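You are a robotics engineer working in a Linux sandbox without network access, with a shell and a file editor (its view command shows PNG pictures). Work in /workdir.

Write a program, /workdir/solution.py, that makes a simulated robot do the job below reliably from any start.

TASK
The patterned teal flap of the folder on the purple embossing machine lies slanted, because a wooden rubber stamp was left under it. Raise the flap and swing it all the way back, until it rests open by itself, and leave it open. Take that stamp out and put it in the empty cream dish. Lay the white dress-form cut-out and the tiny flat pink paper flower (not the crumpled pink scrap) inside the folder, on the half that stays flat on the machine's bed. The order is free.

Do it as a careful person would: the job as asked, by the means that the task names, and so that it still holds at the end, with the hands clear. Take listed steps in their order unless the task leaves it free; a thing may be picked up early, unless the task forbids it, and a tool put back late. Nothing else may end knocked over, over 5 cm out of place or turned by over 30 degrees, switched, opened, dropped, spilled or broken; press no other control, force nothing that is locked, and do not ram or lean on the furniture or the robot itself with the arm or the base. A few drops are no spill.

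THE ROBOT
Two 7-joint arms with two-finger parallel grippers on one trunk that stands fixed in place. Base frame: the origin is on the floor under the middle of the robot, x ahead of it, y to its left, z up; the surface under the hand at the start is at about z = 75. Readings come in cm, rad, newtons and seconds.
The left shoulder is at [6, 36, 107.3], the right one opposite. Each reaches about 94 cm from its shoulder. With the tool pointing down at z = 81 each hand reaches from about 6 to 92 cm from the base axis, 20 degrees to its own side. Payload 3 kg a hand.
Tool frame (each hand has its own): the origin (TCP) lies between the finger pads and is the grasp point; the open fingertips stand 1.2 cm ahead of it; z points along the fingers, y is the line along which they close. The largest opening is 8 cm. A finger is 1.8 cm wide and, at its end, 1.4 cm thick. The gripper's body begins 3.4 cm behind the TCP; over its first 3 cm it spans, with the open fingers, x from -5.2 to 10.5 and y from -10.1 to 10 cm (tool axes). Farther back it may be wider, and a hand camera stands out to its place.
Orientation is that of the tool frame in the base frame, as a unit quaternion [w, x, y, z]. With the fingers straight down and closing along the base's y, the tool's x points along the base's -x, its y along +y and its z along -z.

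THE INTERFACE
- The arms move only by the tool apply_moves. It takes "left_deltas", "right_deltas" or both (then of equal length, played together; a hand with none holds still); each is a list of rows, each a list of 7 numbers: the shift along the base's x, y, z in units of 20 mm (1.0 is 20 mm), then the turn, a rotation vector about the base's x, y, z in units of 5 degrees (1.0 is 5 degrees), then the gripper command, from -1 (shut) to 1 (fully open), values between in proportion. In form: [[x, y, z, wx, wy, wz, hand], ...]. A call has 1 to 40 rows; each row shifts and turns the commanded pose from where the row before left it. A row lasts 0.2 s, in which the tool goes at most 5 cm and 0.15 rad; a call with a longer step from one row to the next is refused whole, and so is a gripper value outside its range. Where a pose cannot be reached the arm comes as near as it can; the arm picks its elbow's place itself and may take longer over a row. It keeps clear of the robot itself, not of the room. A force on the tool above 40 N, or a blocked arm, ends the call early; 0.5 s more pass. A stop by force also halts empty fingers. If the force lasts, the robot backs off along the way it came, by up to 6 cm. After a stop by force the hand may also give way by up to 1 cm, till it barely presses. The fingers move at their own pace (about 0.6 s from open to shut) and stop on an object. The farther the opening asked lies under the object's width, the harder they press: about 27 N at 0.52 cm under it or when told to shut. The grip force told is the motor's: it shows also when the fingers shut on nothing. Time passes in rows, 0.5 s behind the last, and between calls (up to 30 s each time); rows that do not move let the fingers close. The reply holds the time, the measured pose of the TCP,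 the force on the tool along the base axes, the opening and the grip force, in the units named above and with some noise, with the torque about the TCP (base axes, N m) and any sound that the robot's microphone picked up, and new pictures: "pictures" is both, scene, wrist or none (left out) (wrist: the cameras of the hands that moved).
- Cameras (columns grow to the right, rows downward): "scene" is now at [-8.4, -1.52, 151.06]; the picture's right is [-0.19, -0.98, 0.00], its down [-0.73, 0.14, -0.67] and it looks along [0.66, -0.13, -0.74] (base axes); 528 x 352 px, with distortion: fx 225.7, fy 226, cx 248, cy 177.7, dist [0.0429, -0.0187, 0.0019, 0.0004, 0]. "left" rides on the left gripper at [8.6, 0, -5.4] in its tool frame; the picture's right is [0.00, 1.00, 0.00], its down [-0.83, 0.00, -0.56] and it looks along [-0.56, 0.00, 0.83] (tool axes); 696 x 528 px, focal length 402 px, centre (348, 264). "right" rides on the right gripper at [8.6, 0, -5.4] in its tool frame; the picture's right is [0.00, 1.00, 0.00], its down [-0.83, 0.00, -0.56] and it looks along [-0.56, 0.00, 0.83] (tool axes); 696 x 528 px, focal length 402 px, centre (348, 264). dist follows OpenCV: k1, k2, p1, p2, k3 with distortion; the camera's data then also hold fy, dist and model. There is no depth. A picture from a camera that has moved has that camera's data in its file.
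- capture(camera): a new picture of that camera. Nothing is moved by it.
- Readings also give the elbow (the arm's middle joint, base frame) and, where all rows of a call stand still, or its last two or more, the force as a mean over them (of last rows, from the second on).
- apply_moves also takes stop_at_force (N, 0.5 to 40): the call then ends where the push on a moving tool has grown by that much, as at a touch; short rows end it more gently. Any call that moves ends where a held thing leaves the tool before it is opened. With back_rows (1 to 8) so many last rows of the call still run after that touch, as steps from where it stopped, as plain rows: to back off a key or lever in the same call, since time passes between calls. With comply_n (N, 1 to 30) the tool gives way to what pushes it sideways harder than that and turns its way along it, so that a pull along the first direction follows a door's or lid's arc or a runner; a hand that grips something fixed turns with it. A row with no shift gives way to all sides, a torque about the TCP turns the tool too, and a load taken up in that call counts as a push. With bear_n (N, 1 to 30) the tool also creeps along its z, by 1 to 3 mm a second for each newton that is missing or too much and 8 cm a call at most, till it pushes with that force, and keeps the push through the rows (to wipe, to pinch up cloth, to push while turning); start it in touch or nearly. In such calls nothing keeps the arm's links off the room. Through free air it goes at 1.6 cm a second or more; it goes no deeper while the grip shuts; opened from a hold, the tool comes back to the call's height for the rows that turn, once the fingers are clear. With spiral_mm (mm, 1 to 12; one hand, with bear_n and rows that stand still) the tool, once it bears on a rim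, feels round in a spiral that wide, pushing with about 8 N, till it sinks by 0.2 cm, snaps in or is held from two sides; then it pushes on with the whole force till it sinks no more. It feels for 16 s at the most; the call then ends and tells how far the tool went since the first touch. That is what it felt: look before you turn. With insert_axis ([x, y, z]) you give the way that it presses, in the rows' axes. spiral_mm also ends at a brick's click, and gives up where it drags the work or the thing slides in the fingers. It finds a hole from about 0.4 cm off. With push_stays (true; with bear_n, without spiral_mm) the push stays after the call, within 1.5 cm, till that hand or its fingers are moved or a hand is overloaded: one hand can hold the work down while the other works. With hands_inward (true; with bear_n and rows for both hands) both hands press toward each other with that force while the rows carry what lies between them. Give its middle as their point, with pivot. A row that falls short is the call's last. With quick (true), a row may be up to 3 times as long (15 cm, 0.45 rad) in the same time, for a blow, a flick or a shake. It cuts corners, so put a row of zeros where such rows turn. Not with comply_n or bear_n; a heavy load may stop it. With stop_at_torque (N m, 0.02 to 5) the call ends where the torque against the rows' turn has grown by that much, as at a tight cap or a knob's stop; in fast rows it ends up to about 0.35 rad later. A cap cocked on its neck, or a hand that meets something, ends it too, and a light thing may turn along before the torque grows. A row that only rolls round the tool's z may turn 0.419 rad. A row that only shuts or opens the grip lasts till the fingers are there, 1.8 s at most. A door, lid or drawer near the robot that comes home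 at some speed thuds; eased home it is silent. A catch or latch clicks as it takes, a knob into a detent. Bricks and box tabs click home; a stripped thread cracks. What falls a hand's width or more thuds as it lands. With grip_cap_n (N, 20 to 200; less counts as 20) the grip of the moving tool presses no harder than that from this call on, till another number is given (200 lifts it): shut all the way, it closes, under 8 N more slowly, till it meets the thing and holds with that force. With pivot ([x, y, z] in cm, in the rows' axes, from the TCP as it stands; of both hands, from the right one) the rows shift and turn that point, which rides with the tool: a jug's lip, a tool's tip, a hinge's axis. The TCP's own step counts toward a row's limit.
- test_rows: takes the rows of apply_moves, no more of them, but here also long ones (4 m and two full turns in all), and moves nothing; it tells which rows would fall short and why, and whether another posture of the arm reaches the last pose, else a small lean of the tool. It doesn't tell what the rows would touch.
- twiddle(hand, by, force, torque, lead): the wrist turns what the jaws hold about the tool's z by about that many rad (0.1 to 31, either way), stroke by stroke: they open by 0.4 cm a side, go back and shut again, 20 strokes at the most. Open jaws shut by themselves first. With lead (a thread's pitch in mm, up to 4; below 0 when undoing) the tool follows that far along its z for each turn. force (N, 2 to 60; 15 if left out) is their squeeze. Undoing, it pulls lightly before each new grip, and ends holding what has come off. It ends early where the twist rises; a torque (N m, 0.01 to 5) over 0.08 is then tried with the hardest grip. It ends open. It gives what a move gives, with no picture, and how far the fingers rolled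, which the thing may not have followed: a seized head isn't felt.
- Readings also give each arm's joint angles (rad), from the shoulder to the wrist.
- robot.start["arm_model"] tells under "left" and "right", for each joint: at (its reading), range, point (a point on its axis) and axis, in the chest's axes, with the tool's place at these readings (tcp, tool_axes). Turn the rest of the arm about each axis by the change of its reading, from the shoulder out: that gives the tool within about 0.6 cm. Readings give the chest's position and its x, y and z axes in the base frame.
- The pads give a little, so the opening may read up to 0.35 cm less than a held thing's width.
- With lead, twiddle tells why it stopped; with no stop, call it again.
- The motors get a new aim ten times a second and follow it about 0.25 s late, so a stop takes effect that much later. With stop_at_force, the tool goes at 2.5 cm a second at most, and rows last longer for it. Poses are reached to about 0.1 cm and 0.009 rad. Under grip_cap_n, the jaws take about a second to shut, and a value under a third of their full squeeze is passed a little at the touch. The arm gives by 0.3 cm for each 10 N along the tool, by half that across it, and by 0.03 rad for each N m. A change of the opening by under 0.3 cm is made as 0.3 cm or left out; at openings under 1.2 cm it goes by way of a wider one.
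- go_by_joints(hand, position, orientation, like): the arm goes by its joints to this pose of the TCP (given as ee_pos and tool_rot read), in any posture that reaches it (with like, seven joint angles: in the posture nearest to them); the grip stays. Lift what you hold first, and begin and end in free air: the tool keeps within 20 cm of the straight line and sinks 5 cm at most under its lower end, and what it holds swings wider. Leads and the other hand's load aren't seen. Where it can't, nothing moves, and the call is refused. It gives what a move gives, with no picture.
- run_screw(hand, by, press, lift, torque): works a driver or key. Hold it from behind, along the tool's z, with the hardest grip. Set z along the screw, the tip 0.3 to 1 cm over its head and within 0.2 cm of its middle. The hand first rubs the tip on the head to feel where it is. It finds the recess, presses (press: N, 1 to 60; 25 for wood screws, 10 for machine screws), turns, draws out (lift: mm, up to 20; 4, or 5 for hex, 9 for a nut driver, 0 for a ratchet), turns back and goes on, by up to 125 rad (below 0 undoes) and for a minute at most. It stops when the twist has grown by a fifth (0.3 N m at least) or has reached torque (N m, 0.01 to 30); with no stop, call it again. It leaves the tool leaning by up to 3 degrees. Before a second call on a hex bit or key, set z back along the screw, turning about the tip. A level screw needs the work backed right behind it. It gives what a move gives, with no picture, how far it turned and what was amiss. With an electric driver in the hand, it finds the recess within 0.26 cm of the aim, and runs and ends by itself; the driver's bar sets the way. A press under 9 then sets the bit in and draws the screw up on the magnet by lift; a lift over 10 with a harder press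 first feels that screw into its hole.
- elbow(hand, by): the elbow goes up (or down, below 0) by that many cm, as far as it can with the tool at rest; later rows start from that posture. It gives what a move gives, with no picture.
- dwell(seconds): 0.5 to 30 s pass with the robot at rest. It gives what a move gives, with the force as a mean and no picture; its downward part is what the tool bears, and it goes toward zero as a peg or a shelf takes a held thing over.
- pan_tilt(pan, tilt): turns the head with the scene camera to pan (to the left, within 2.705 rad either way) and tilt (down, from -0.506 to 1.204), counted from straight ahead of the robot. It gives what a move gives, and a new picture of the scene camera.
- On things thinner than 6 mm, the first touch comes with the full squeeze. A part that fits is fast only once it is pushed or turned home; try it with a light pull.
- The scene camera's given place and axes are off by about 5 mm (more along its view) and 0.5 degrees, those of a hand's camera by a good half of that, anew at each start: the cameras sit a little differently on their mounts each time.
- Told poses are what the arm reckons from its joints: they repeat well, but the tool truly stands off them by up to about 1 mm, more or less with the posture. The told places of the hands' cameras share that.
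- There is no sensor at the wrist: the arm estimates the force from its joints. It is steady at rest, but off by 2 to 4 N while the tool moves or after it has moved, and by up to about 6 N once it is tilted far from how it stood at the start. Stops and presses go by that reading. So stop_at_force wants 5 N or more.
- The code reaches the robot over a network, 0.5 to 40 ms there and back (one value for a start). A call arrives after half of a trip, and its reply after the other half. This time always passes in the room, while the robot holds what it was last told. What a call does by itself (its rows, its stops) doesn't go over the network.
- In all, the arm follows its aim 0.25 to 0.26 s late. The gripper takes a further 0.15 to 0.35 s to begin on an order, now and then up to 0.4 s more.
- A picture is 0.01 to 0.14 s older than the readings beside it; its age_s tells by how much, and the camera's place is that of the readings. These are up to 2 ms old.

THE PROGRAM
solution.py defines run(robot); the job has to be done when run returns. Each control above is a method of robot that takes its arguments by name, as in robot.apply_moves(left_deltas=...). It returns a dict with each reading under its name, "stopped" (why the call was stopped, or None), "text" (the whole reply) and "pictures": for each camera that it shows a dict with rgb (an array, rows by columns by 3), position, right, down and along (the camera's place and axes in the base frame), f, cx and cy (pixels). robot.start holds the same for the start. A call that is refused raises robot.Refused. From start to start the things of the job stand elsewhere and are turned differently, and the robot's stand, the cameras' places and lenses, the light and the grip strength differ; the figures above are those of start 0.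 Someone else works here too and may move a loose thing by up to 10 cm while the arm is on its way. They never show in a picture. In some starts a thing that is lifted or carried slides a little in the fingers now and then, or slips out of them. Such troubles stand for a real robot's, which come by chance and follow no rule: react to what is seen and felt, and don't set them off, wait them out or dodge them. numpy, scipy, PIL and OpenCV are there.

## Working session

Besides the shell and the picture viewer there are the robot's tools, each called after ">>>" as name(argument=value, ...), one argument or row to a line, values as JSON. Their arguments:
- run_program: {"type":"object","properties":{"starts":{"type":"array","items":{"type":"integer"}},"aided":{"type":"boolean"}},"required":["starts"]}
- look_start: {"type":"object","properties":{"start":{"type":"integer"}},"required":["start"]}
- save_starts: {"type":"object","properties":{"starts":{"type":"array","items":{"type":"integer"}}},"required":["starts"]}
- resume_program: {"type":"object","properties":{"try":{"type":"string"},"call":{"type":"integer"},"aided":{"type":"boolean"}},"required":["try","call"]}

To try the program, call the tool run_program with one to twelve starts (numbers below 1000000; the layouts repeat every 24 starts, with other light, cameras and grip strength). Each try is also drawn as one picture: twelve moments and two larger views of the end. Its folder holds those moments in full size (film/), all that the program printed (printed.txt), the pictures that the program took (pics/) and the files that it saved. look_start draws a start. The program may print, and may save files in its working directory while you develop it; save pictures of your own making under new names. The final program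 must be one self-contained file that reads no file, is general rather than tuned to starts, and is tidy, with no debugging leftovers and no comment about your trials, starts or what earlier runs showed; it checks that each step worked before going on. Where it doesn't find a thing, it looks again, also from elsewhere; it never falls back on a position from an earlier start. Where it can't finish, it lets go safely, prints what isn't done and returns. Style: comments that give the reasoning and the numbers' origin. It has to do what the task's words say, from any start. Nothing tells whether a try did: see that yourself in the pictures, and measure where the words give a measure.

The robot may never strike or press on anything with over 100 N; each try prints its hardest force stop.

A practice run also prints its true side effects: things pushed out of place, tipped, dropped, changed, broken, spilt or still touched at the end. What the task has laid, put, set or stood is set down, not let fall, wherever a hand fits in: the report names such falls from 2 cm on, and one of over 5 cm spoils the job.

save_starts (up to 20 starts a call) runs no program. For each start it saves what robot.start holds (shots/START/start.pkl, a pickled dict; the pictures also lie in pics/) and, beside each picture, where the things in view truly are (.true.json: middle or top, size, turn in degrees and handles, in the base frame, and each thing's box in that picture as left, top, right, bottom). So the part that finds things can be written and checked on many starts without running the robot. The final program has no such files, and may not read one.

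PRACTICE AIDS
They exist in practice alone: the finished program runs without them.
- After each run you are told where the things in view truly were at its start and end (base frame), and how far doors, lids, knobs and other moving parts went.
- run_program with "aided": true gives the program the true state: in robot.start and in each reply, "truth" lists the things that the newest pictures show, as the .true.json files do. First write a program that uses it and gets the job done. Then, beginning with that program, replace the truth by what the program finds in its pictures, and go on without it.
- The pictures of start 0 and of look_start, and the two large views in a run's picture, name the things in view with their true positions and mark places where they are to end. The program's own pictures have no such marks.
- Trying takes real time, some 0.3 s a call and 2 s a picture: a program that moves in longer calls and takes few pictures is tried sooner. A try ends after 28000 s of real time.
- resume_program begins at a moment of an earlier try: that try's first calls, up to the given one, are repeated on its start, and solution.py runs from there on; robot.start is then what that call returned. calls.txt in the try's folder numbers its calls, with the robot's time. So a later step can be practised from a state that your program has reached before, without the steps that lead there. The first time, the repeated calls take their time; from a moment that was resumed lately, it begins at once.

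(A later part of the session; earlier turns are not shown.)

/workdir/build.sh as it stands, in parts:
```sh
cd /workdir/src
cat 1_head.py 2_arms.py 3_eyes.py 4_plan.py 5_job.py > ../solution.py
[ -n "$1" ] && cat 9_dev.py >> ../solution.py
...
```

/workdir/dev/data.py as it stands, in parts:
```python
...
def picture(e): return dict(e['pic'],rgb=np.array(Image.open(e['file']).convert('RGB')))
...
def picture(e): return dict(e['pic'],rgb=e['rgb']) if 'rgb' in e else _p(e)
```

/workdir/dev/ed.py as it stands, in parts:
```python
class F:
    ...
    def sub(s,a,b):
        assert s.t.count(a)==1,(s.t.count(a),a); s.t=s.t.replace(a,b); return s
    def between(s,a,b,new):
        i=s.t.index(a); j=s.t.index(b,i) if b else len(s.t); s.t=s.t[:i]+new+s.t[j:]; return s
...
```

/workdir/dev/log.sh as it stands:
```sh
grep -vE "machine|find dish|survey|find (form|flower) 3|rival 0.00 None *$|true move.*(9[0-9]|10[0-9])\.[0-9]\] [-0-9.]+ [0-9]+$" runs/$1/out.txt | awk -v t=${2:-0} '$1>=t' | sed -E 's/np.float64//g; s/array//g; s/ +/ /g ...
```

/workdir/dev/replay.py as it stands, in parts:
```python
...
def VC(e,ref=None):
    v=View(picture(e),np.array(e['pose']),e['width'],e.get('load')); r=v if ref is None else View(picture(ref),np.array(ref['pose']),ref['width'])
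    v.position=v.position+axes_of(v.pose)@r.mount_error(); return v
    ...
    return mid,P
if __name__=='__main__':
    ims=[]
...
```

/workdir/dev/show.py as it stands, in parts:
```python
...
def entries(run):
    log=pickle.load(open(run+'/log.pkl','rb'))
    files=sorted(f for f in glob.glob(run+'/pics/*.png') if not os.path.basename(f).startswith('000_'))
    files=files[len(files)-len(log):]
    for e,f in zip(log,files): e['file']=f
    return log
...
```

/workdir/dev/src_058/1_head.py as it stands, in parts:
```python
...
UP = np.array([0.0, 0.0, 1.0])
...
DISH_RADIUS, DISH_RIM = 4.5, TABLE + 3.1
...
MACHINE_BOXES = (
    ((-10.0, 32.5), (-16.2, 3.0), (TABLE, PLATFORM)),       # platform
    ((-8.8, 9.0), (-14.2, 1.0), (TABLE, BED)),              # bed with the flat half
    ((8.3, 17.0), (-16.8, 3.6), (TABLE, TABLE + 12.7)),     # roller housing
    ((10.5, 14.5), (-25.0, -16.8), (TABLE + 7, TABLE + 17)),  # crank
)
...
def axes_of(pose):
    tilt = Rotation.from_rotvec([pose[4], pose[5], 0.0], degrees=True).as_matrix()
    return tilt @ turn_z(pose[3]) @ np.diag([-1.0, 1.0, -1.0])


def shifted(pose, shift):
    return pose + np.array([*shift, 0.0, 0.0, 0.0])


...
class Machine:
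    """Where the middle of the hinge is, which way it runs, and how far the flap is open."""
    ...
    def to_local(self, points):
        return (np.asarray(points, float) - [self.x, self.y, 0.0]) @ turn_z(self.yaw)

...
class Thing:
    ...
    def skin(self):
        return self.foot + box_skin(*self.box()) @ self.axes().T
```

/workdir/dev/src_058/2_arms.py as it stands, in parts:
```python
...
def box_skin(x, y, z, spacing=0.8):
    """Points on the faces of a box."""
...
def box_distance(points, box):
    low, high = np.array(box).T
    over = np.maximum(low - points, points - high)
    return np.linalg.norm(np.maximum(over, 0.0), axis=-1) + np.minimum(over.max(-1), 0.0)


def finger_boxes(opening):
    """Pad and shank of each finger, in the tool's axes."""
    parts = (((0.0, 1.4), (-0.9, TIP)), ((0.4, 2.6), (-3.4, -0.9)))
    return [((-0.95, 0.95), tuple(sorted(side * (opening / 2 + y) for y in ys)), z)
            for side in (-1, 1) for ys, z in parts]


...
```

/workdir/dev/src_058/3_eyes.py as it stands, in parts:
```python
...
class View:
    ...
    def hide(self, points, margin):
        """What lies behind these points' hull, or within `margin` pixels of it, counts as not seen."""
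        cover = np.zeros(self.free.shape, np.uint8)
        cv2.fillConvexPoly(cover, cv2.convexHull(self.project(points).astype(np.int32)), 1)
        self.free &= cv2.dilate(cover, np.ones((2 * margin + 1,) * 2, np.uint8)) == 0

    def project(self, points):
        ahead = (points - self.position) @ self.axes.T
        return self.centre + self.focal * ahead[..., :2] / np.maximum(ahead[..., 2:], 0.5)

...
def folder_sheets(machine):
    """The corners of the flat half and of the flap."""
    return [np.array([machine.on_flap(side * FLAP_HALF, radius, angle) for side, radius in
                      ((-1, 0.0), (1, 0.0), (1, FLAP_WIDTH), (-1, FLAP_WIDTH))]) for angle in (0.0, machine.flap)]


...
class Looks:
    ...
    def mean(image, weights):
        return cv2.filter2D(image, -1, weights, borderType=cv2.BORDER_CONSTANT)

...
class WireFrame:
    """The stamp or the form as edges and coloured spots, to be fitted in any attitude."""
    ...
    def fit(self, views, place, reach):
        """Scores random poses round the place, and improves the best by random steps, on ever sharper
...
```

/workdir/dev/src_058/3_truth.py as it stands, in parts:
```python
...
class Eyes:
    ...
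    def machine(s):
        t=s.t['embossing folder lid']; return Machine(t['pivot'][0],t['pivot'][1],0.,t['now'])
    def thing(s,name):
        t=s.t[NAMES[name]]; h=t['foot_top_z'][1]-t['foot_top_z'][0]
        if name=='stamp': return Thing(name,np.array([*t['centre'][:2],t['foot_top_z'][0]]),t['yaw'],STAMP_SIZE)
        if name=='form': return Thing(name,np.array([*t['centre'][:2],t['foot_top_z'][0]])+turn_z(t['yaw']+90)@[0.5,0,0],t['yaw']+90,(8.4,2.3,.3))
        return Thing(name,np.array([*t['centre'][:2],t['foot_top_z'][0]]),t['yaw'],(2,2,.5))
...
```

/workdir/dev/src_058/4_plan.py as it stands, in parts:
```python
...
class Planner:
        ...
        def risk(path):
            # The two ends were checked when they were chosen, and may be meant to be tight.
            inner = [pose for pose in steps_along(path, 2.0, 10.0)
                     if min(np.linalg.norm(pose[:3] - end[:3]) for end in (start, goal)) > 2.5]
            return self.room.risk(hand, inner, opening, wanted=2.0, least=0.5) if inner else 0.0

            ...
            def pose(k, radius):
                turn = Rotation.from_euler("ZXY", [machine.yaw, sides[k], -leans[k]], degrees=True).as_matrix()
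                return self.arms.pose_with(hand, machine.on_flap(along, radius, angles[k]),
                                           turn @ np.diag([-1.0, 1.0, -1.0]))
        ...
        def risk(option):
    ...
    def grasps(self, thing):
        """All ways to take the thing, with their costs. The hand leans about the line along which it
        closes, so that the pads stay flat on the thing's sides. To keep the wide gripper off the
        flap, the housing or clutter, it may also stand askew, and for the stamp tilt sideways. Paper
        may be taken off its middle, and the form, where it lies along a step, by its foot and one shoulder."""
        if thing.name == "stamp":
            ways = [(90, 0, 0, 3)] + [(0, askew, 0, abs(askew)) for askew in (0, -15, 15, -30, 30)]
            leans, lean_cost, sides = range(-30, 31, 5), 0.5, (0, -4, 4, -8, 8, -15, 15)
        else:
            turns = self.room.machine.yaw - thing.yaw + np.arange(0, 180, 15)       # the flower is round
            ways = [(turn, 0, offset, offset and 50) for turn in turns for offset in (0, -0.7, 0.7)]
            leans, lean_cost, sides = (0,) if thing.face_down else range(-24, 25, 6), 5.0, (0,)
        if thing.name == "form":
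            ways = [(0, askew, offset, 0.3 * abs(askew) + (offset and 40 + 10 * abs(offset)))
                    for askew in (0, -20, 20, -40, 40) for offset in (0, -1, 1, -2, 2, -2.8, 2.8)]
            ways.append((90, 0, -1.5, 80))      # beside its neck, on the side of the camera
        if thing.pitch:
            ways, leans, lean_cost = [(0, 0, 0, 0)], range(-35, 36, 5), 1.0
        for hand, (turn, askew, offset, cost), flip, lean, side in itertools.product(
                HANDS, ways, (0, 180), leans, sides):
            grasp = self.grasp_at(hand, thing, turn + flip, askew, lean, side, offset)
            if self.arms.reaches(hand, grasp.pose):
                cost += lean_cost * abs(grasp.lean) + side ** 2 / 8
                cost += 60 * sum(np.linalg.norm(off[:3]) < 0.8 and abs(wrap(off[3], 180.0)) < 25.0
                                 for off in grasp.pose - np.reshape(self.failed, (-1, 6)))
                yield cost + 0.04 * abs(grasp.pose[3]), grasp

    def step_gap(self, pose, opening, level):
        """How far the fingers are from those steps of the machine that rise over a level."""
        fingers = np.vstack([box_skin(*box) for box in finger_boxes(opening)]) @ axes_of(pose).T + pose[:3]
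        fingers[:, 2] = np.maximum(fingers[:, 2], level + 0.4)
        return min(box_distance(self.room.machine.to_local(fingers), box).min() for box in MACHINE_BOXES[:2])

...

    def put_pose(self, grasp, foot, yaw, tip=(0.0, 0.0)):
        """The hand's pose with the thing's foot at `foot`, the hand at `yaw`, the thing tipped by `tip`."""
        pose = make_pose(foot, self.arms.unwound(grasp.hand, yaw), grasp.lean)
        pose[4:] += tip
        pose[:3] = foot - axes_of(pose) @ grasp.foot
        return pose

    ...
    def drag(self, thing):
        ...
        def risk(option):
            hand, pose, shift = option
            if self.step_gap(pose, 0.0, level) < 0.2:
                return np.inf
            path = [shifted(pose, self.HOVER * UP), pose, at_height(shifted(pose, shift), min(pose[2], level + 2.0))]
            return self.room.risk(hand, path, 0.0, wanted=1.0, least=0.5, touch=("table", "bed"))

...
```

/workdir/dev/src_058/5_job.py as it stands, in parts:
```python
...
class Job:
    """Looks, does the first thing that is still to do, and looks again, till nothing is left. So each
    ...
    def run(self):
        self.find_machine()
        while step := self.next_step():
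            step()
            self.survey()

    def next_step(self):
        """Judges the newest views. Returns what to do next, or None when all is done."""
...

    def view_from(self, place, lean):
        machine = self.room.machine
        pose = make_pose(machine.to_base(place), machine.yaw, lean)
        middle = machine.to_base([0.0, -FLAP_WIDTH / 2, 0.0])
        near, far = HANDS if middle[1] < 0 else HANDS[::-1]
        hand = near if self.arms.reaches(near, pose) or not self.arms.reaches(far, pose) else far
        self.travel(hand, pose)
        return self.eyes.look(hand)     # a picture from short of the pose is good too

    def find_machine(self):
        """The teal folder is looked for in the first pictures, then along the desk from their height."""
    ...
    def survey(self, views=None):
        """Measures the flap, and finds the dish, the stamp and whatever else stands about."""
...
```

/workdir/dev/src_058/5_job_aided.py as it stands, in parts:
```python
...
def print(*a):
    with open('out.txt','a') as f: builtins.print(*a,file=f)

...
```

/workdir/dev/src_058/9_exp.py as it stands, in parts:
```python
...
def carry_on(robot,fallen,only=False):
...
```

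>>> run_program(
  starts=[120,123,125,129,132,138],
  aided=true,
)

```text
start 120: the program ran to its end; ended at 642 s after 242 calls; force stops 0; side effects: none; picture: runs/060_start120/film.png
truly, at the start (base frame, cm): embossing folder lid middle [81.1, -7.2, 81.4], turned to 20.5 degrees (shut 0.0, open 150.0); rubber stamp middle [80.9, -10.5, 80.2], turned -90.0 degrees; dish top [71.0, 9.7, 75.7], turned -19.0 degrees; chipboard dress form middle [56.8, -10.0, 75.2], turned -90.0 degrees; embossing folder top [80.9, -7.5, 78.9], turned -90.0 degrees; paper flower middle [56.0, -2.0, 75.3], turned -90.0 degrees; bead tub middle [58.0, 9.0, 77.8], turned -90.0 degrees; bead dish middle [71.0, 9.7, 76.6], turned -19.0 degrees; punch lever middle [66.8, -27.5, 80.6], turned to -0.0 degrees (shut 0.0, open 20.0); card strip middle [60.5, -18.5, 75.0], turned -86.0 degrees; circle punch middle [63.5, -29.5, 77.5], turned -90.0 degrees
truly, at the end (base frame, cm): embossing folder lid middle [81.1, 4.9, 82.4], turned to 150.0 degrees (shut 0.0, open 150.0); rubber stamp middle [71.0, 9.4, 77.4], turned 64.0 degrees; dish top [71.0, 9.7, 75.7], turned -19.0 degrees; chipboard dress form middle [79.2, -10.3, 79.0], turned -91.0 degrees; embossing folder top [80.9, -7.5, 78.9], turned -90.0 degrees; paper flower middle [76.6, -5.2, 79.1], turned -70.0 degrees; punch lever middle [66.8, -27.5, 80.6], turned to -0.0 degrees (shut 0.0, open 20.0); circle punch middle [63.5, -29.5, 77.5], turned -90.0 degrees; card strip middle [60.5, -18.5, 75.0], turned -86.0 degrees; card blank middle [40.0, -50.0, 75.0], turned -90.0 degrees; bead tub middle [58.0, 9.0, 77.8], turned -90.0 degrees; paper pad middle [61.4, -45.4, 75.2], turned -110.0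 degrees; card kit pack middle [66.2, -42.9, 75.6], turned -110.0 degrees; cream rosette middle [73.6, -42.7, 76.7]; bead dish middle [71.0, 9.7, 76.6], turned -19.0 degrees; blush rosette middle [77.2, -46.0, 78.6]
truly, parts that move: embossing folder lid turns from 0 (shut) to 150 (open) degrees: 20.5 at the start, 19.1 to 150 on the way, 150 at the end; punch lever turns from 0 (shut) to 20 (open) degrees: -0 at the start, -0 to -0 on the way, -0 at the end; embosser bed slides from 0 (shut) to 228 (open) mm: -0 at the start, -0 to 0.1 on the way, 0.1 at the end; embosser crank turns from 0 (shut) to 360 (open) degrees: -0 at the start, -0 to 0.5 on the way, 0.5 at the end; embosser roller turns from 0 (shut) to 360 (open) degrees: -0 at the start, -0 to 0.2 on the way, 0.2 at the end; punch ram slides from 0 (shut) to 16 (open) mm: -0 at the start, -0 to -0 on the way, -0 at the end
Done: the flap lies open, the stamp is in the dish, the form and the flower are in the folder.

start 123: the program ran to its end; ended at 757 s after 277 calls; force stops 0; side effects: paper flower was let fall 3 cm into its place; picture: runs/060_start123/film.png
truly, at the start (base frame, cm): embossing folder lid middle [86.1, -12.2, 81.4], turned to 20.5 degrees (shut 0.0, open 150.0); rubber stamp middle [85.9, -15.5, 80.2], turned -90.0 degrees; dish top [78.1, 3.6, 75.7], turned -176.0 degrees; chipboard dress form middle [61.8, -15.0, 75.2], turned -90.0 degrees; embossing folder top [85.9, -12.5, 78.9], turned -90.0 degrees; paper flower middle [61.0, -7.0, 75.3], turned -90.0 degrees; card strip middle [65.5, -23.5, 75.0], turned -86.0 degrees; punch lever middle [71.8, -32.5, 80.6], turned to -0.0 degrees (shut 0.0, open 20.0); bead tub middle [63.0, 4.0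, 77.8], turned -90.0 degrees; punch ram middle [71.5, -32.5, 78.6], slid to -0.0 (shut 0.0, open 1.6); circle punch middle [68.5, -34.5, 77.5], turned -90.0 degrees; card blank middle [45.0, -55.0, 75.0], turned -90.0 degrees; bead dish middle [78.1, 3.6, 76.6], turned -176.0 degrees
truly, at the end (base frame, cm): embossing folder lid middle [86.1, -0.1, 82.4], turned to 150.0 degrees (shut 0.0, open 150.0); rubber stamp middle [78.0, 3.8, 77.4], turned 67.0 degrees; dish top [78.1, 3.6, 75.7], turned -175.0 degrees; chipboard dress form middle [83.9, -15.3, 79.0], turned -90.0 degrees; embossing folder top [85.9, -12.5, 78.9], turned -90.0 degrees; paper flower middle [76.0, -9.3, 75.6], turned -90.0 degrees; punch lever middle [71.8, -32.5, 80.6], turned to -0.0 degrees (shut 0.0, open 20.0); card strip middle [65.5, -23.5, 75.0], turned -86.0 degrees; punch ram middle [71.5, -32.5, 78.6], slid to -0.0 (shut 0.0, open 1.6); circle punch middle [68.5, -34.5, 77.5], turned -90.0 degrees; card blank middle [45.0, -55.0, 75.0], turned -90.0 degrees; paper pad middle [66.4, -50.4, 75.2], turned -110.0 degrees; bead tub middle [63.0, 4.0, 77.8], turned -90.0 degrees; card kit pack middle [71.2, -47.9, 75.6], turned -110.0 degrees
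truly, parts that move: embossing folder lid turns from 0 (shut) to 150 (open) degrees: 20.5 at the start, 20.5 to 150 on the way, 150 at the end; punch lever turns from 0 (shut) to 20 (open) degrees: -0 at the start, -0 to -0 on the way, -0 at the end; punch ram slides from 0 (shut) to 16 (open) mm: -0 at the start, -0 to -0 on the way, -0 at the end; embosser bed slides from 0 (shut) to 228 (open) mm: -0 at the start, -0 to -0 on the way, 0 at the end; embosser crank turns from 0 (shut) to 360 (open) degrees: -0 at the start, -0 to -0 on the way, 0 at the end; embosser roller turns from 0 (shut) to 360 (open) degrees: -0 at the start, -0 to -0 on the way, 0 at the end
Stopped, because the flower is not to be seen. Not done, or not confirmed: lay the flower.

start 125: the program ran to its end; ended at 637 s after 249 calls; force stops 0; side effects: none; picture: runs/060_start125/film.png
truly, at the start (base frame, cm): embossing folder lid middle [81.1, -7.2, 81.4], turned to 20.5 degrees (shut 0.0, open 150.0); rubber stamp middle [80.9, -10.5, 80.2], turned -90.0 degrees; dish top [66.6, 8.8, 75.7], turned -178.0 degrees; chipboard dress form middle [56.8, -10.0, 75.2], turned -90.0 degrees; embossing folder top [80.9, -7.5, 78.9], turned -90.0 degrees; paper flower middle [56.0, -2.0, 75.3], turned -90.0 degrees; punch lever middle [66.8, -27.5, 80.6], turned to -0.0 degrees (shut 0.0, open 20.0); card strip middle [60.5, -18.5, 75.0], turned -86.0 degrees; circle punch middle [63.5, -29.5, 77.5], turned -90.0 degrees; bead tub middle [58.0, 9.0, 77.8], turned -90.0 degrees; bead dish middle [66.6, 8.8, 76.6], turned -178.0 degrees; card kit pack middle [66.2, -42.9, 75.6], turned -109.0 degrees; crumpled paper scrap middle [80.4, -23.8, 76.0]; embosser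 bed middle [81.1, -7.5, 78.5], slid to -0.0 (shut 0.0, open 22.8)
truly, at the end (base frame, cm): embossing folder lid middle [81.1, 4.9, 82.4], turned to 150.0 degrees (shut 0.0, open 150.0); rubber stamp middle [66.6, 8.7, 77.4], turned -75.0 degrees; dish top [66.6, 8.8, 75.7], turned -178.0 degrees; chipboard dress form middle [79.1, -10.2, 79.0], turned -90.0 degrees; embossing folder top [80.9, -7.5, 78.9], turned -90.0 degrees; paper flower middle [77.1, -5.3, 79.1], turned -27.0 degrees; punch lever middle [66.8, -27.5, 80.6], turned to -0.0 degrees (shut 0.0, open 20.0); circle punch middle [63.5, -29.5, 77.5], turned -90.0 degrees; card strip middle [60.5, -18.5, 75.0], turned -86.0 degrees; card blank middle [40.0, -50.0, 75.0], turned -90.0 degrees; bead tub middle [58.0, 9.0, 77.8], turned -90.0 degrees; paper pad middle [61.4, -45.4, 75.2], turned -109.0 degrees; card kit pack middle [66.2, -42.9, 75.6], turned -109.0 degrees; bead dish middle [66.6, 8.8, 76.6], turned -178.0 degrees; cream rosette middle [73.6, -42.7, 76.7]; blush rosette middle [77.2, -46.0, 78.6]
truly, parts that move: embossing folder lid turns from 0 (shut) to 150 (open) degrees: 20.5 at the start, 19.2 to 150 on the way, 150 at the end; punch lever turns from 0 (shut) to 20 (open) degrees: -0 at the start, -0 to -0 on the way, -0 at the end; embosser bed slides from 0 (shut) to 228 (open) mm: -0 at the start, -0 to -0 on the way, 0 at the end; embosser crank turns from 0 (shut) to 360 (open) degrees: -0 at the start, -0 to 0.1 on the way, 0.1 at the end; embosser roller turns from 0 (shut) to 360 (open) degrees: -0 at the start, -0 to -0 on the way, 0 at the end; punch ram slides from 0 (shut) to 16 (open) mm: -0 at the start, -0 to -0 on the way, -0 at the end
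Done: the flap lies open, the stamp is in the dish, the form and the flower are in the folder.

start 129: the program ran to its end; ended at 587 s after 213 calls; force stops 1, the hardest at 40 N; side effects: none; picture: runs/060_start129/film.png
truly, at the start (base frame, cm): embossing folder lid middle [81.1, -2.2, 81.4], turned to 20.5 degrees (shut 0.0, open 150.0); rubber stamp middle [80.9, -5.5, 80.2], turned -90.0 degrees; dish top [70.2, 15.0, 75.7], turned 6.0 degrees; chipboard dress form middle [56.8, -5.0, 75.2], turned -90.0 degrees; embossing folder top [80.9, -2.5, 78.9], turned -90.0 degrees; paper flower middle [56.0, 3.0, 75.3], turned -90.0 degrees; punch lever middle [66.8, -22.5, 80.6], turned to -0.0 degrees (shut 0.0, open 20.0); bead tub middle [58.0, 14.0, 77.8], turned -90.0 degrees; circle punch middle [63.5, -24.5, 77.5], turned -90.0 degrees; card strip middle [60.5, -13.5, 75.0], turned -86.0 degrees; bead dish middle [70.2, 15.0, 76.6], turned 6.0 degrees; card kit pack middle [66.2, -37.9, 75.6], turned -110.0 degrees; paper pad middle [61.4, -40.4, 75.2], turned -110.0 degrees; cream rosette middle [73.6, -37.7, 76.7]; crumpled paper scrap middle [80.4, -18.8, 76.0]; blush rosette middle [77.2, -41.0, 78.6]
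truly, at the end (base frame, cm): embossing folder lid middle [81.1, 9.9, 82.4], turned to 150.0 degrees (shut 0.0, open 150.0); rubber stamp middle [70.3, 14.9, 77.5], turned 76.0 degrees; dish top [70.2, 15.0, 75.7], turned 6.0 degrees; chipboard dress form middle [79.1, -5.4, 79.0], turned -90.0 degrees; embossing folder top [80.9, -2.5, 78.9], turned -90.0 degrees; paper flower middle [77.1, -0.2, 79.1], turned -48.0 degrees; punch lever middle [66.8, -22.5, 80.6], turned to -0.0 degrees (shut 0.0, open 20.0); card blank middle [40.0, -45.0, 75.0], turned -90.0 degrees; bead tub middle [58.0, 14.0, 77.8], turned -90.0 degrees; punch ram middle [66.5, -22.5, 78.6], slid to -0.0 (shut 0.0, open 1.6); paper pad middle [61.4, -40.4, 75.2], turned -110.0 degrees; circle punch middle [63.5, -24.5, 77.5], turned -90.0 degrees; card kit pack middle [66.2, -37.9, 75.6], turned -110.0 degrees; card strip middle [60.5, -13.5, 75.0], turned -86.0 degrees; cream rosette middle [73.6, -37.7, 76.7]; bead dish middle [70.2, 15.0, 76.6], turned 6.0 degrees
truly, parts that move: embossing folder lid turns from 0 (shut) to 150 (open) degrees: 20.5 at the start, 20.5 to 150 on the way, 150 at the end; punch lever turns from 0 (shut) to 20 (open) degrees: -0 at the start, -0 to -0 on the way, -0 at the end; embosser bed slides from 0 (shut) to 228 (open) mm: -0 at the start, -0 to -0 on the way, 0 at the end; embosser crank turns from 0 (shut) to 360 (open) degrees: -0 at the start, -0 to 0.1 on the way, 0.1 at the end; embosser roller turns from 0 (shut) to 360 (open) degrees: -0 at the start, -0 to 0.1 on the way, 0.1 at the end; punch ram slides from 0 (shut) to 16 (open) mm: -0 at the start, -0 to -0 on the way, -0 at the end
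Done: the flap lies open, the stamp is in the dish, the form and the flower are in the folder.

start 132: the program ran to its end; ended at 472 s after 167 calls; force stops 0; side effects: none; picture: runs/060_start132/film.png
truly, at the start (base frame, cm): embossing folder lid middle [76.1, -2.2, 81.4], turned to 20.5 degrees (shut 0.0, open 150.0); rubber stamp middle [75.9, -5.5, 80.2], turned -90.0 degrees; dish top [66.3, 15.1, 75.7], turned -125.0 degrees; chipboard dress form middle [51.8, -5.0, 75.2], turned -90.0 degrees; embossing folder top [75.9, -2.5, 78.9], turned -90.0 degrees; paper flower middle [51.0, 3.0, 75.3], turned -90.0 degrees; punch lever middle [61.8, -22.5, 80.6], turned to -0.0 degrees (shut 0.0, open 20.0); circle punch middle [58.5, -24.5, 77.5], turned -90.0 degrees; card strip middle [55.5, -13.5, 75.0], turned -86.0 degrees; card kit pack middle [61.2, -37.9, 75.6], turned -110.0 degrees; paper pad middle [56.4, -40.4, 75.2], turned -110.0 degrees; cream rosette middle [68.6, -37.7, 76.7]; blush rosette middle [72.2, -41.0, 78.6]; crumpled paper scrap middle [75.4, -18.8, 76.0]; powder jar lid middle [72.8, -42.0, 77.6], turned -90.0 degrees; bead dish middle [66.3, 15.1, 76.6], turned -125.0 degrees
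truly, at the end (base frame, cm): embossing folder lid middle [76.1, 9.9, 82.4], turned to 150.0 degrees (shut 0.0, open 150.0); rubber stamp middle [66.4, 15.1, 77.4], turned -45.0 degrees; dish top [66.3, 15.1, 75.7], turned -125.0 degrees; chipboard dress form middle [64.5, -5.1, 77.1], turned -90.0 degrees; embossing folder top [75.9, -2.5, 78.9], turned -90.0 degrees; paper flower middle [51.0, 3.0, 75.3], turned -90.0 degrees; punch lever middle [61.8, -22.5, 80.6], turned to -0.0 degrees (shut 0.0, open 20.0); punch ram middle [61.5, -22.5, 78.6], slid to -0.0 (shut 0.0, open 1.6); bead tub middle [53.0, 14.0, 77.8], turned -90.0 degrees; circle punch middle [58.5, -24.5, 77.5], turned -90.0 degrees; paper pad middle [56.4, -40.4, 75.2], turned -110.0 degrees; card kit pack middle [61.2, -37.9, 75.6], turned -110.0 degrees; card blank middle [35.0, -45.0, 75.0], turned -90.0 degrees; card strip middle [55.3, -13.6, 75.0], turned -86.0 degrees; cream rosette middle [68.6, -37.7, 76.7]; bead dish middle [66.3, 15.1, 76.6], turned -125.0 degrees
truly, parts that move: embossing folder lid turns from 0 (shut) to 150 (open) degrees: 20.5 at the start, 19.3 to 150 on the way, 150 at the end; punch lever turns from 0 (shut) to 20 (open) degrees: -0 at the start, -0 to -0 on the way, -0 at the end; embosser bed slides from 0 (shut) to 228 (open) mm: -0 at the start, -0 to -0 on the way, 0 at the end; punch ram slides from 0 (shut) to 16 (open) mm: -0 at the start, -0 to -0 on the way, -0 at the end; embosser roller turns from 0 (shut) to 360 (open) degrees: -0 at the start, -0 to -0 on the way, 0 at the end; embosser crank turns from 0 (shut) to 360 (open) degrees: -0 at the start, -0 to -0 on the way, 0 at the end
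Stopped, because no hand gets at the form. Not done, or not confirmed: lay the flower; lay the dress form.

start 138: the program ran to its end; ended at 801 s after 275 calls; force stops 0; side effects: none; picture: runs/060_start138/film.png
truly, at the start (base frame, cm): embossing folder lid middle [86.1, -7.2, 81.4], turned to 20.5 degrees (shut 0.0, open 150.0); rubber stamp middle [85.9, -10.5, 80.2], turned -90.0 degrees; dish top [73.5, 8.9, 75.7], turned -88.0 degrees; chipboard dress form middle [61.8, -10.0, 75.2], turned -90.0 degrees; embossing folder top [85.9, -7.5, 78.9], turned -90.0 degrees; paper flower middle [61.0, -2.0, 75.3], turned -90.0 degrees; punch lever middle [71.8, -27.5, 80.6], turned to -0.0 degrees (shut 0.0, open 20.0); bead tub middle [63.0, 9.0, 77.8], turned -90.0 degrees; card strip middle [65.5, -18.5, 75.0], turned -86.0 degrees; circle punch middle [68.5, -29.5, 77.5], turned -90.0 degrees; bead dish middle [73.5, 8.9, 76.6], turned -88.0 degrees; paper pad middle [66.4, -45.4, 75.2], turned -110.0 degrees; card kit pack middle [71.2, -42.9, 75.6], turned -110.0 degrees; card blank middle [45.0, -50.0, 75.0], turned -90.0 degrees
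truly, at the end (base frame, cm): embossing folder lid middle [86.1, 4.9, 82.4], turned to 150.0 degrees (shut 0.0, open 150.0); rubber stamp middle [73.2, 8.2, 77.4], turned -75.0 degrees; dish top [73.1, 8.4, 75.7], turned -77.0 degrees; chipboard dress form middle [84.0, -10.6, 79.0], turned -90.0 degrees; embossing folder top [85.9, -7.5, 78.9], turned -90.0 degrees; paper flower middle [82.1, -5.3, 79.1], turned -48.0 degrees; punch lever middle [71.8, -27.5, 80.6], turned to -0.0 degrees (shut 0.0, open 20.0); card blank middle [45.0, -50.0, 75.0], turned -90.0 degrees; punch ram middle [71.5, -27.5, 78.6], slid to -0.0 (shut 0.0, open 1.6); card strip middle [65.5, -18.5, 75.0], turned -86.0 degrees; circle punch middle [68.5, -29.5, 77.5], turned -90.0 degrees; bead tub middle [63.0, 9.0, 77.8], turned -90.0 degrees; paper pad middle [66.4, -45.4, 75.2], turned -110.0 degrees; card kit pack middle [71.2, -42.9, 75.6], turned -110.0 degrees; bead dish middle [73.1, 8.4, 76.6], turned -77.0 degrees; cream rosette middle [78.6, -42.7, 76.7]
truly, parts that move: embossing folder lid turns from 0 (shut) to 150 (open) degrees: 20.5 at the start, 20.5 to 150 on the way, 150 at the end; punch lever turns from 0 (shut) to 20 (open) degrees: -0 at the start, -0 to -0 on the way, -0 at the end; embosser bed slides from 0 (shut) to 228 (open) mm: -0 at the start, -0 to -0 on the way, 0 at the end; embosser crank turns from 0 (shut) to 360 (open) degrees: -0 at the start, -0 to 0.1 on the way, 0.1 at the end; punch ram slides from 0 (shut) to 16 (open) mm: -0 at the start, -0 to -0 on the way, -0 at the end; embosser roller turns from 0 (shut) to 360 (open) degrees: -0 at the start, -0 to -0 on the way, 0 at the end
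Done: the flap lies open, the stamp is in the dish, the form and the flower are in the folder.
```

```bash
cd /workdir; echo ==132; bash dev/log.sh 060_start132 0 300 | awk '/DROP form/{f=1} f' | grep -v "find stamp" | head -24 | cut -c1-150; echo ==123;  bash dev/log.sh 060_start123 0 300 | awk '/DROP flower/{f=1} f' | grep -v "find stamp" | head -12 | cut -c1-150
```

```text
==132
407 DROP form a -8.37 [-8.34 -9.2 81.93]
414 deliver ('right', ([ 1.02, 0.77, -0.68, 1.62, 0.56, 0.95, 0.15]))
416 true move chipboard dress form [51.8, -5.0, 75.2] -> [64.5, -5.1, 77.1] -90.0 31
420 tumbled form 3 None (([-11.32, -9.11, 77.1 ]), -90.0, 31)
465 find form 1 pic 36 fit 0.32 rival 0.23 (([65.61, -4.36, 75. ]), 10) [0.61 0.74 0.1 ] ERR
465 fetch ('form', 'folder', (149.0), None)
465 drag ('form', ([-10.21, -8.36, 75.15]), None)
465 Stopped, because no hand gets at the form. Not done, or not confirmed: lay the flower; lay the dress form.
==123
490 DROP flower a -8.78 [-8.83 -3.54 81.36]
496 deliver ('right', ([ 0.49, 0.87, -0.19, 1.27, 0.17, 0.98, -0.66]))
499 true move paper flower [61.0, -7.0, 75.3] -> [76.9, -9.4, 78.6] -73.0 54
503 fetch ('flower', 'folder', (148.0), ('right', ([76.38, -9.26, 80.1 , 15.06, 0. , 0. ]), 2.0))
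518 find flower 1 pic 40 fit 0.42 rival 0.00 (([76.38, -9.5 , 78.9 ]), 16) [-0.52 -0.1 1.5 ]
528 touch right [76.42 -9.49 80.01] F [-1.5, 1.3, -0.6]
534 pick (False, 4.37, 0.0, None)
538 true move paper flower [76.9, -9.4, 78.6] -> [75.5, -9.3, 75.2] -90.0 0
542 fetch ('flower', 'folder', (148.0), ('right', ([ 74.27, -9.38, 76.1 , 180.06, 0.02, -24. ]), 2.0))
575 fetch ('flower', 'folder', (148.0), ('right', ([ 74.27, -9.38, 76.1 , 180.06, 0.02, -24. ]), 2.0))
605 touch right [74.26 -9.33 76.46] F [1.7, 2.2, 1.8]
607 touch right [74.31 -9.45 76.46] F [-0.6, 1.3, 0.5]
```

```bash
cd /workdir; awk '$1>=538' runs/060_start123/out.txt | grep -vE "find (stamp|dish|form)|machine|survey" | cut -c1-140 | head -24; cd dev; python3 - <<'E'
from replay import *
ims=[]
for run,P,idx in (('060_start132',[64.5,-5.1,77.1],(31,32,33,36)),('060_start123',[75.5,-9.3,75.2],(41,42,43,44))):
    L=entries('/workdir/runs/'+run)
    for i in idx:
        e=L[i]; v=VC(e); u=v.project(np.array(P)).astype(int); im=picture(e)['rgb']
        im=np.pad(im,((120,120),(120,120),(0,0))); u=np.clip(u,0,(695,527))
        ims.append(cv2.resize(im[u[1]+20:u[1]+220,u[0]+20:u[0]+220],(300,300),interpolation=cv2.INTER_CUBIC))
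Image.fromarray(np.vstack([np.hstack(ims[:4]),np.hstack(ims[4:])])).save('a.png')
E
```

```text
538    true move paper flower [76.9, -9.4, 78.6] -> [75.5, -9.3, 75.2] -90.0 0
542   find flower 3 pic 43 fit 0.47 rival 0.17 (array([75.45, -9.38, 75.  ]), 54) [-0.05 -0.08  0.  ]
542 fetch ('flower', 'folder', np.float64(148.0), ('right', array([ 74.27,  -9.38,  76.1 , 180.06,   0.02, -24.  ]), 2.0)) cpu 1
563   find flower 1 pic 44 fit 0.00 rival 0.00 None 
575   find flower 3 pic 47 fit 0.45 rival 0.17 (array([75.45, -9.38, 75.  ]), 52) [-0.05 -0.08  0.  ]
575 fetch ('flower', 'folder', np.float64(148.0), ('right', array([ 74.27,  -9.38,  76.1 , 180.06,   0.02, -24.  ]), 2.0)) cpu 1
596   find flower 1 pic 48 fit 0.00 rival 0.00 None 
605   touch right [74.26 -9.33 76.46] F [1.7, 2.2, 1.8]
607   touch right [74.31 -9.45 76.46] F [-0.6, 1.3, 0.5]
613 pick (False, 4.39, 0.0, None) cpu 0
626   find flower 3 pic 51 fit 0.45 rival 0.17 (array([75.45, -9.22, 75.  ]), 50) [-0.15 -0.12  0.  ]
626 fetch ('flower', 'folder', np.float64(148.0), ('right', array([ 74.27,  -9.22,  76.1 , 180.06,   0.02, -24.  ]), 2.0)) cpu 1
646   find flower 1 pic 52 fit 0.00 rival 0.00 None 
655   touch right [74.14 -9.23 76.47] F [-0.1, 2.6, 1.3]
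657   touch right [74.28 -9.15 76.48] F [-0.3, 2.7, 0.7]
663 pick (False, 4.39, 0.1, None) cpu 0
672    true move paper flower [75.6, -9.1, 75.2] -> [75.9, -9.3, 75.5] -89.0 36
676   find flower 3 pic 55 fit 0.42 rival 0.18 (array([75.73, -9.38, 75.  ]), 54) [-0.17 -0.08  0.2 ]
676 fetch ('flower', 'folder', np.float64(148.0), None) cpu 0
676 drag ('flower', array([-10.12,  -3.28,  75.25]), ('right', array([-11.27,  -3.28,  76.7 ]), array([ 0.,  0., -5.]), array([-5.,  0.,  0.
702   touch right [74.57 -9.34 76.53] F [-1.3, 2.2, 1.0]
711   MOVE right None off [ 0.51 -0.07 -0.35  0.    0.11 -0.69]
713   MOVE right None off [-0.53  0.05 -0.68  0.    0.11  0.57]
721   find flower 3 pic 58 fit 0.26 rival 0.00 None 
```

View /workdir/dev/a.png

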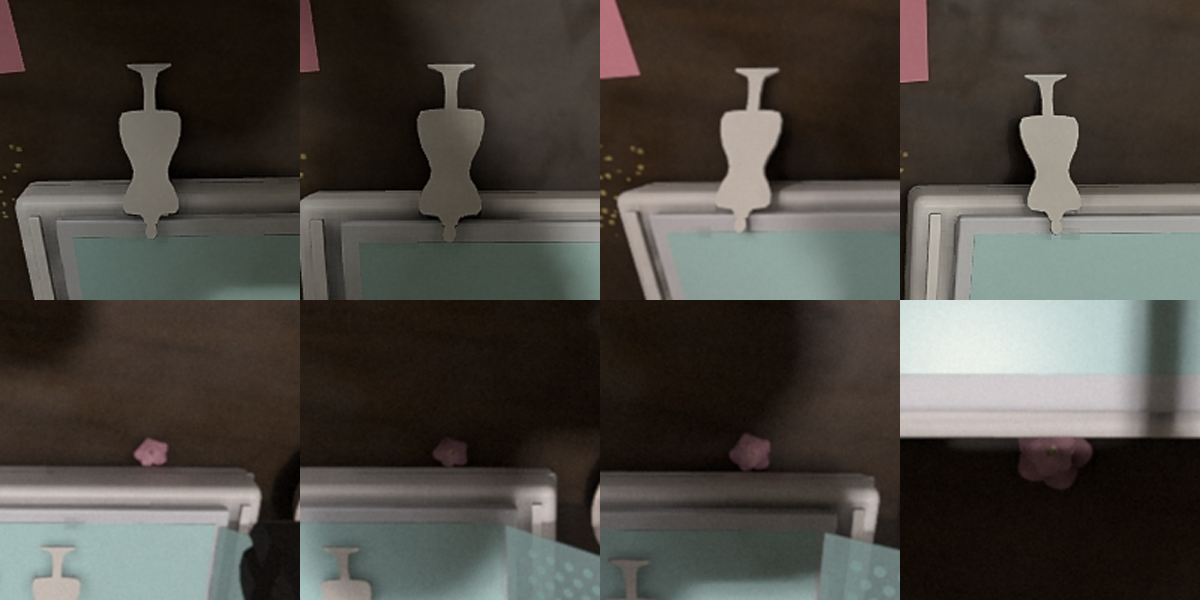

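```bash
cd /workdir/dev; cat > t_lean.py <<'E'
from replay import *
from multiprocessing import Pool
import glob
def cases():
    out=[]
    for run in sorted(glob.glob('/workdir/runs/0[2-6]*_start*')):
        try: L=entries(run)
        except Exception: continue
        last=None
        for i in range(len(L)-2):
            es=L[i:i+3]
            if not all(e.get('tag')=='view_from' and e.get('truth') and e.get('machine') and 'pose' in e for e in es): continue
            m=Machine(**es[0]['machine'])
            if not all(np.linalg.norm(m.to_local(np.array(e['pose'][:3]))-s[0])<1.5 for e,s in zip(es,Job.SURVEY)): continue
            t=next((t for e in es for t in e['truth'] if t['name']=='chipboard dress form'),None)
            if t and 8<t['tilt']<172 and (last is None or np.linalg.norm(np.subtract(t['centre'],last))>.7): out.append((run,i,t)); last=t['centre']
    return out
def one(c):
    run,i,t=c; L=entries(run); m=Machine(**L[i]['machine']); vs=[VC(e) for e in L[i:i+3]]
    for v in vs: v.hide(folder_sheets(m)[1],3)
    P=np.array(t['centre']); t0=time.process_time()
    a=WireFrame('form').fit(vs,P+(3,0,3),10.); t1=time.process_time(); b=WireFrame('form').fit(vs,P,1.5)
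    err=lambda r:np.linalg.norm(r[2]-r[1][:,0]*.5-P)
    return '%s:%d a%.1f z%.1f tilt %d | wide %.2f err %.1f | near %.2f err %.1f cpu %.0f'%(run[-12:],i,m.to_local(P)[0],P[2],t['tilt'],a[0],err(a),b[0],err(b),t1-t0)
if __name__=='__main__':
    C=cases(); print(len(C))
    with Pool(2) as p:
        for r in p.imap(one,C): print(r,flush=True)
E
time python3 t_lean.py
```

```text
22
s/029_start0:0 a-11.5 z77.2 tilt 31 | wide 0.39 err 0.3 | near 0.42 err 0.2 cpu 5
s/029_start0:5 a-13.4 z76.5 tilt 21 | wide 0.43 err 0.3 | near 0.45 err 0.2 cpu 5
/030_start26:0 a-10.8 z77.4 tilt 35 | wide 0.39 err 0.4 | near 0.40 err 0.2 cpu 4
/030_start26:5 a-12.2 z77.0 tilt 28 | wide 0.39 err 0.3 | near 0.40 err 0.2 cpu 4
/031_start13:0 a-10.6 z77.6 tilt 38 | wide 0.33 err 0.2 | near 0.34 err 0.2 cpu 4
/031_start13:5 a-11.5 z77.2 tilt 31 | wide 0.44 err 0.2 | near 0.45 err 0.2 cpu 5
/035_start26:0 a-12.0 z77.0 tilt 29 | wide 0.40 err 0.5 | near 0.40 err 0.3 cpu 4
052_start105:24 a-12.6 z76.7 tilt 23 | wide 0.46 err 0.1 | near 0.47 err 0.1 cpu 4
052_start114:23 a-11.3 z77.2 tilt 31 | wide 0.43 err 0.3 | near 0.45 err 0.1 cpu 5
052_start114:28 a-12.7 z76.6 tilt 23 | wide 0.45 err 0.1 | near 0.47 err 0.2 cpu 5
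052_start114:37 a-11.3 z77.2 tilt 31 | wide 0.32 err 0.5 | near 0.44 err 0.1 cpu 4
052_start114:42 a-12.4 z76.7 tilt 24 | wide 0.46 err 0.1 | near 0.47 err 0.2 cpu 4
052_start118:38 a-11.4 z77.1 tilt 30 | wide 0.39 err 0.1 | near 0.40 err 0.1 cpu 4
052_start118:43 a-12.8 z76.6 tilt 22 | wide 0.43 err 0.1 | near 0.45 err 0.1 cpu 4
060_start120:27 a-11.4 z77.1 tilt 31 | wide 0.30 err 0.8 | near 0.43 err 0.3 cpu 4
060_start120:32 a-13.1 z76.6 tilt 22 | wide 0.45 err 0.1 | near 0.46 err 0.2 cpu 4
060_start123:24 a-12.6 z76.6 tilt 23 | wide 0.42 err 0.5 | near 0.44 err 0.4 cpu 5
060_start129:24 a-12.6 z76.7 tilt 23 | wide 0.40 err 0.2 | near 0.46 err 0.1 cpu 4
060_start132:29 a-11.3 z77.1 tilt 31 | wide 0.45 err 0.2 | near 0.45 err 0.2 cpu 4
060_start138:24 a-10.9 z77.3 tilt 34 | wide 0.33 err 0.4 | near 0.36 err 0.3 cpu 4
060_start138:31 a-11.9 z77.0 tilt 29 | wide 0.37 err 0.4 | near 0.39 err 0.2 cpu 4
060_start138:38 a-13.4 z76.5 tilt 21 | wide 0.41 err 0.3 | near 0.42 err 0.3 cpu 4
real	1m28.429s
user	2m48.861s
sys	0m5.317s
```

```bash
cd /workdir/dev; cat > t_lean2.py <<'E'
from t_lean import *
def one(c):
    run,i,t=c; L=entries(run); m=Machine(**L[i]['machine']); vs=[VC(e) for e in L[i:i+3]]
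    for v in vs: v.hide(folder_sheets(m)[1],3)
    P=np.array(t['centre']); out=[]; rg=np.random.default_rng(i); t0=time.process_time()
    for k in range(4):
        a=WireFrame('form').fit(vs,P+(3,0,3)+rg.normal(size=3),10.)
        out.append((a[0],np.linalg.norm(a[2]-a[1][:,0]*.5-P)))
    return np.array(out),time.process_time()-t0
if __name__=='__main__':
    C=cases()
    with Pool(2) as p: R=p.map(one,C)
    A=np.vstack([r[0] for r in R]); print('n',len(A),'bad',((A[:,0]<.24)|(A[:,1]>1.5)).sum(),'rough',(A[:,1]>.6).sum(),'mean fit %.3f'%A[:,0].mean(),'cpu %.1f'%(np.mean([r[1] for r in R])/4)); print(A[(A[:,0]<.24)|(A[:,1]>1.5)].T)
E
time python3 t_lean2.py
```

```text
n 88 bad 1 rough 3 mean fit 0.411 cpu 4.5
[[0.27]
 [9.78]]
real	3m24.301s
user	6m24.285s
sys	0m12.609s
```

```bash
cd /workdir; PYTHONPATH=/workdir/dev python3 - <<'E'
from ed import *
with F('5_job.py') as f:
    f.sub('''        self.find_machine()
        while step := self.next_step():
            step()
            self.survey()
''','''        """A dead end may be a mere error of seeing, so the job is given up only at the third."""
        self.find_machine()
        dead_ends = 0
        while True:
            try:
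                step = self.next_step()
                if step is None:
                    return
                step()
            except GiveUp:
                dead_ends += 1
                if dead_ends == 3:
                    raise
            self.survey()
''')
with F('4_plan.py') as f:
    f.between('''    def step_gap(self''','''    def put_pose''','''    def step_risk(self, pose, opening, level):
        """The cost of fingers under 2 mm, the error of seeing, from a step of the machine that rises over a level."""
        fingers = np.vstack([box_skin(*box) for box in finger_boxes(opening)]) @ axes_of(pose).T + pose[:3]
        fingers[:, 2] = np.maximum(fingers[:, 2], level + 0.4)
        gap = min(box_distance(self.room.machine.to_local(fingers), box).min() for box in MACHINE_BOXES[:2])
        return np.inf if gap < 0.0 else 400 * max(0.0, 0.2 - gap)

    def grasp_risk(self, grasp):
        """The fingertips may meet the thing's support, but not a step of the machine beside it."""
        cost = self.step_risk(grasp.pose, grasp.opening, grasp.thing.skin()[:, 2].min())
        if cost == np.inf:
            return cost
        at_dish = np.linalg.norm(grasp.thing.foot[:2] - self.room.dish) < DISH_RADIUS + 1.0
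        return cost + self.room.risk(grasp.hand, [shifted(grasp.pose, self.HOVER * UP), grasp.pose], grasp.opening,
                                     wanted=1.2, least=0.5, touch=("table", "bed", "dish")[:2 + int(at_dish)])

''')
    f.sub('''            if self.step_gap(pose, 0.0, level) < 0.2:
''','''            if self.step_risk(pose, 0.0, level):
''')
    f.sub('''            ways = [(turn, 0, offset, offset and 50) for turn in turns for offset in (0, -0.7, 0.7)]
''','''            ways = [(turn, 0, offset, offset and 30) for turn in turns for offset in (0, -0.7, 0.7)]
''')
E
cat > /tmp/e.py <<'E'
def run(robot): carry_on(robot,['form','flower'])
E
bash dev/exp.sh; bash dev/callof.sh 060_start123:41 060_start132:29; awk 'length>120' src/[1-5]_[haepj]*.py | grep -v aided | head -3
```

```text
060_start123:41 -> 201; 060_start132:29 -> 149; 
        s.arms=Arms(robot); s.room=Room(s.arms); s.plan=Planner(s.arms,s.room); s.eyes=Eyes(robot,s.arms,s.room); s.robot=robot
        if st or np.linalg.norm(p[:3]-path[-1][:3])>0.3: s.say('  move',hand,st and st[:110],'off',p-path[-1],'F',s.arms.readings[hand+'_contact_force'])
        s.say('closed',s.arms.width(hand),s.arms.readings[hand+'_grasp_force'],s.arms.readings[hand+'_contact_force'],s.arms.readings['stopped'])
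```

```bash
cd /workdir; ls; wc -l src/*; cat build.sh; cat dev/exp.sh; cat /tmp/e.py
```

```text
__pycache__
build.sh
dev
pics
runs
shots
solution.py
src
start0
  139 src/1_head.py
  205 src/2_arms.py
  430 src/3_eyes.py
   30 src/3_truth.py
  302 src/4_plan.py
  375 src/5_job.py
   89 src/5_job_aided.py
   72 src/9_dev.py
   38 src/9_drop.py
   34 src/9_exp.py
 1714 total
cd /workdir/src
cat 1_head.py 2_arms.py 3_eyes.py 4_plan.py 5_job.py > ../solution.py
[ -n "$1" ] && cat 9_dev.py >> ../solution.py
[ "$1" = drop ] && cat 9_drop.py >> ../solution.py && echo "$2" >> ../solution.py
python3 -m py_compile ../solution.py && wc -l ../solution.py
cd /workdir; bash build.sh dev >/dev/null; cat src/9_exp.py /tmp/e.py >> solution.py; python3 -m py_compile solution.py
def run(robot): carry_on(robot,['form','flower'])
```

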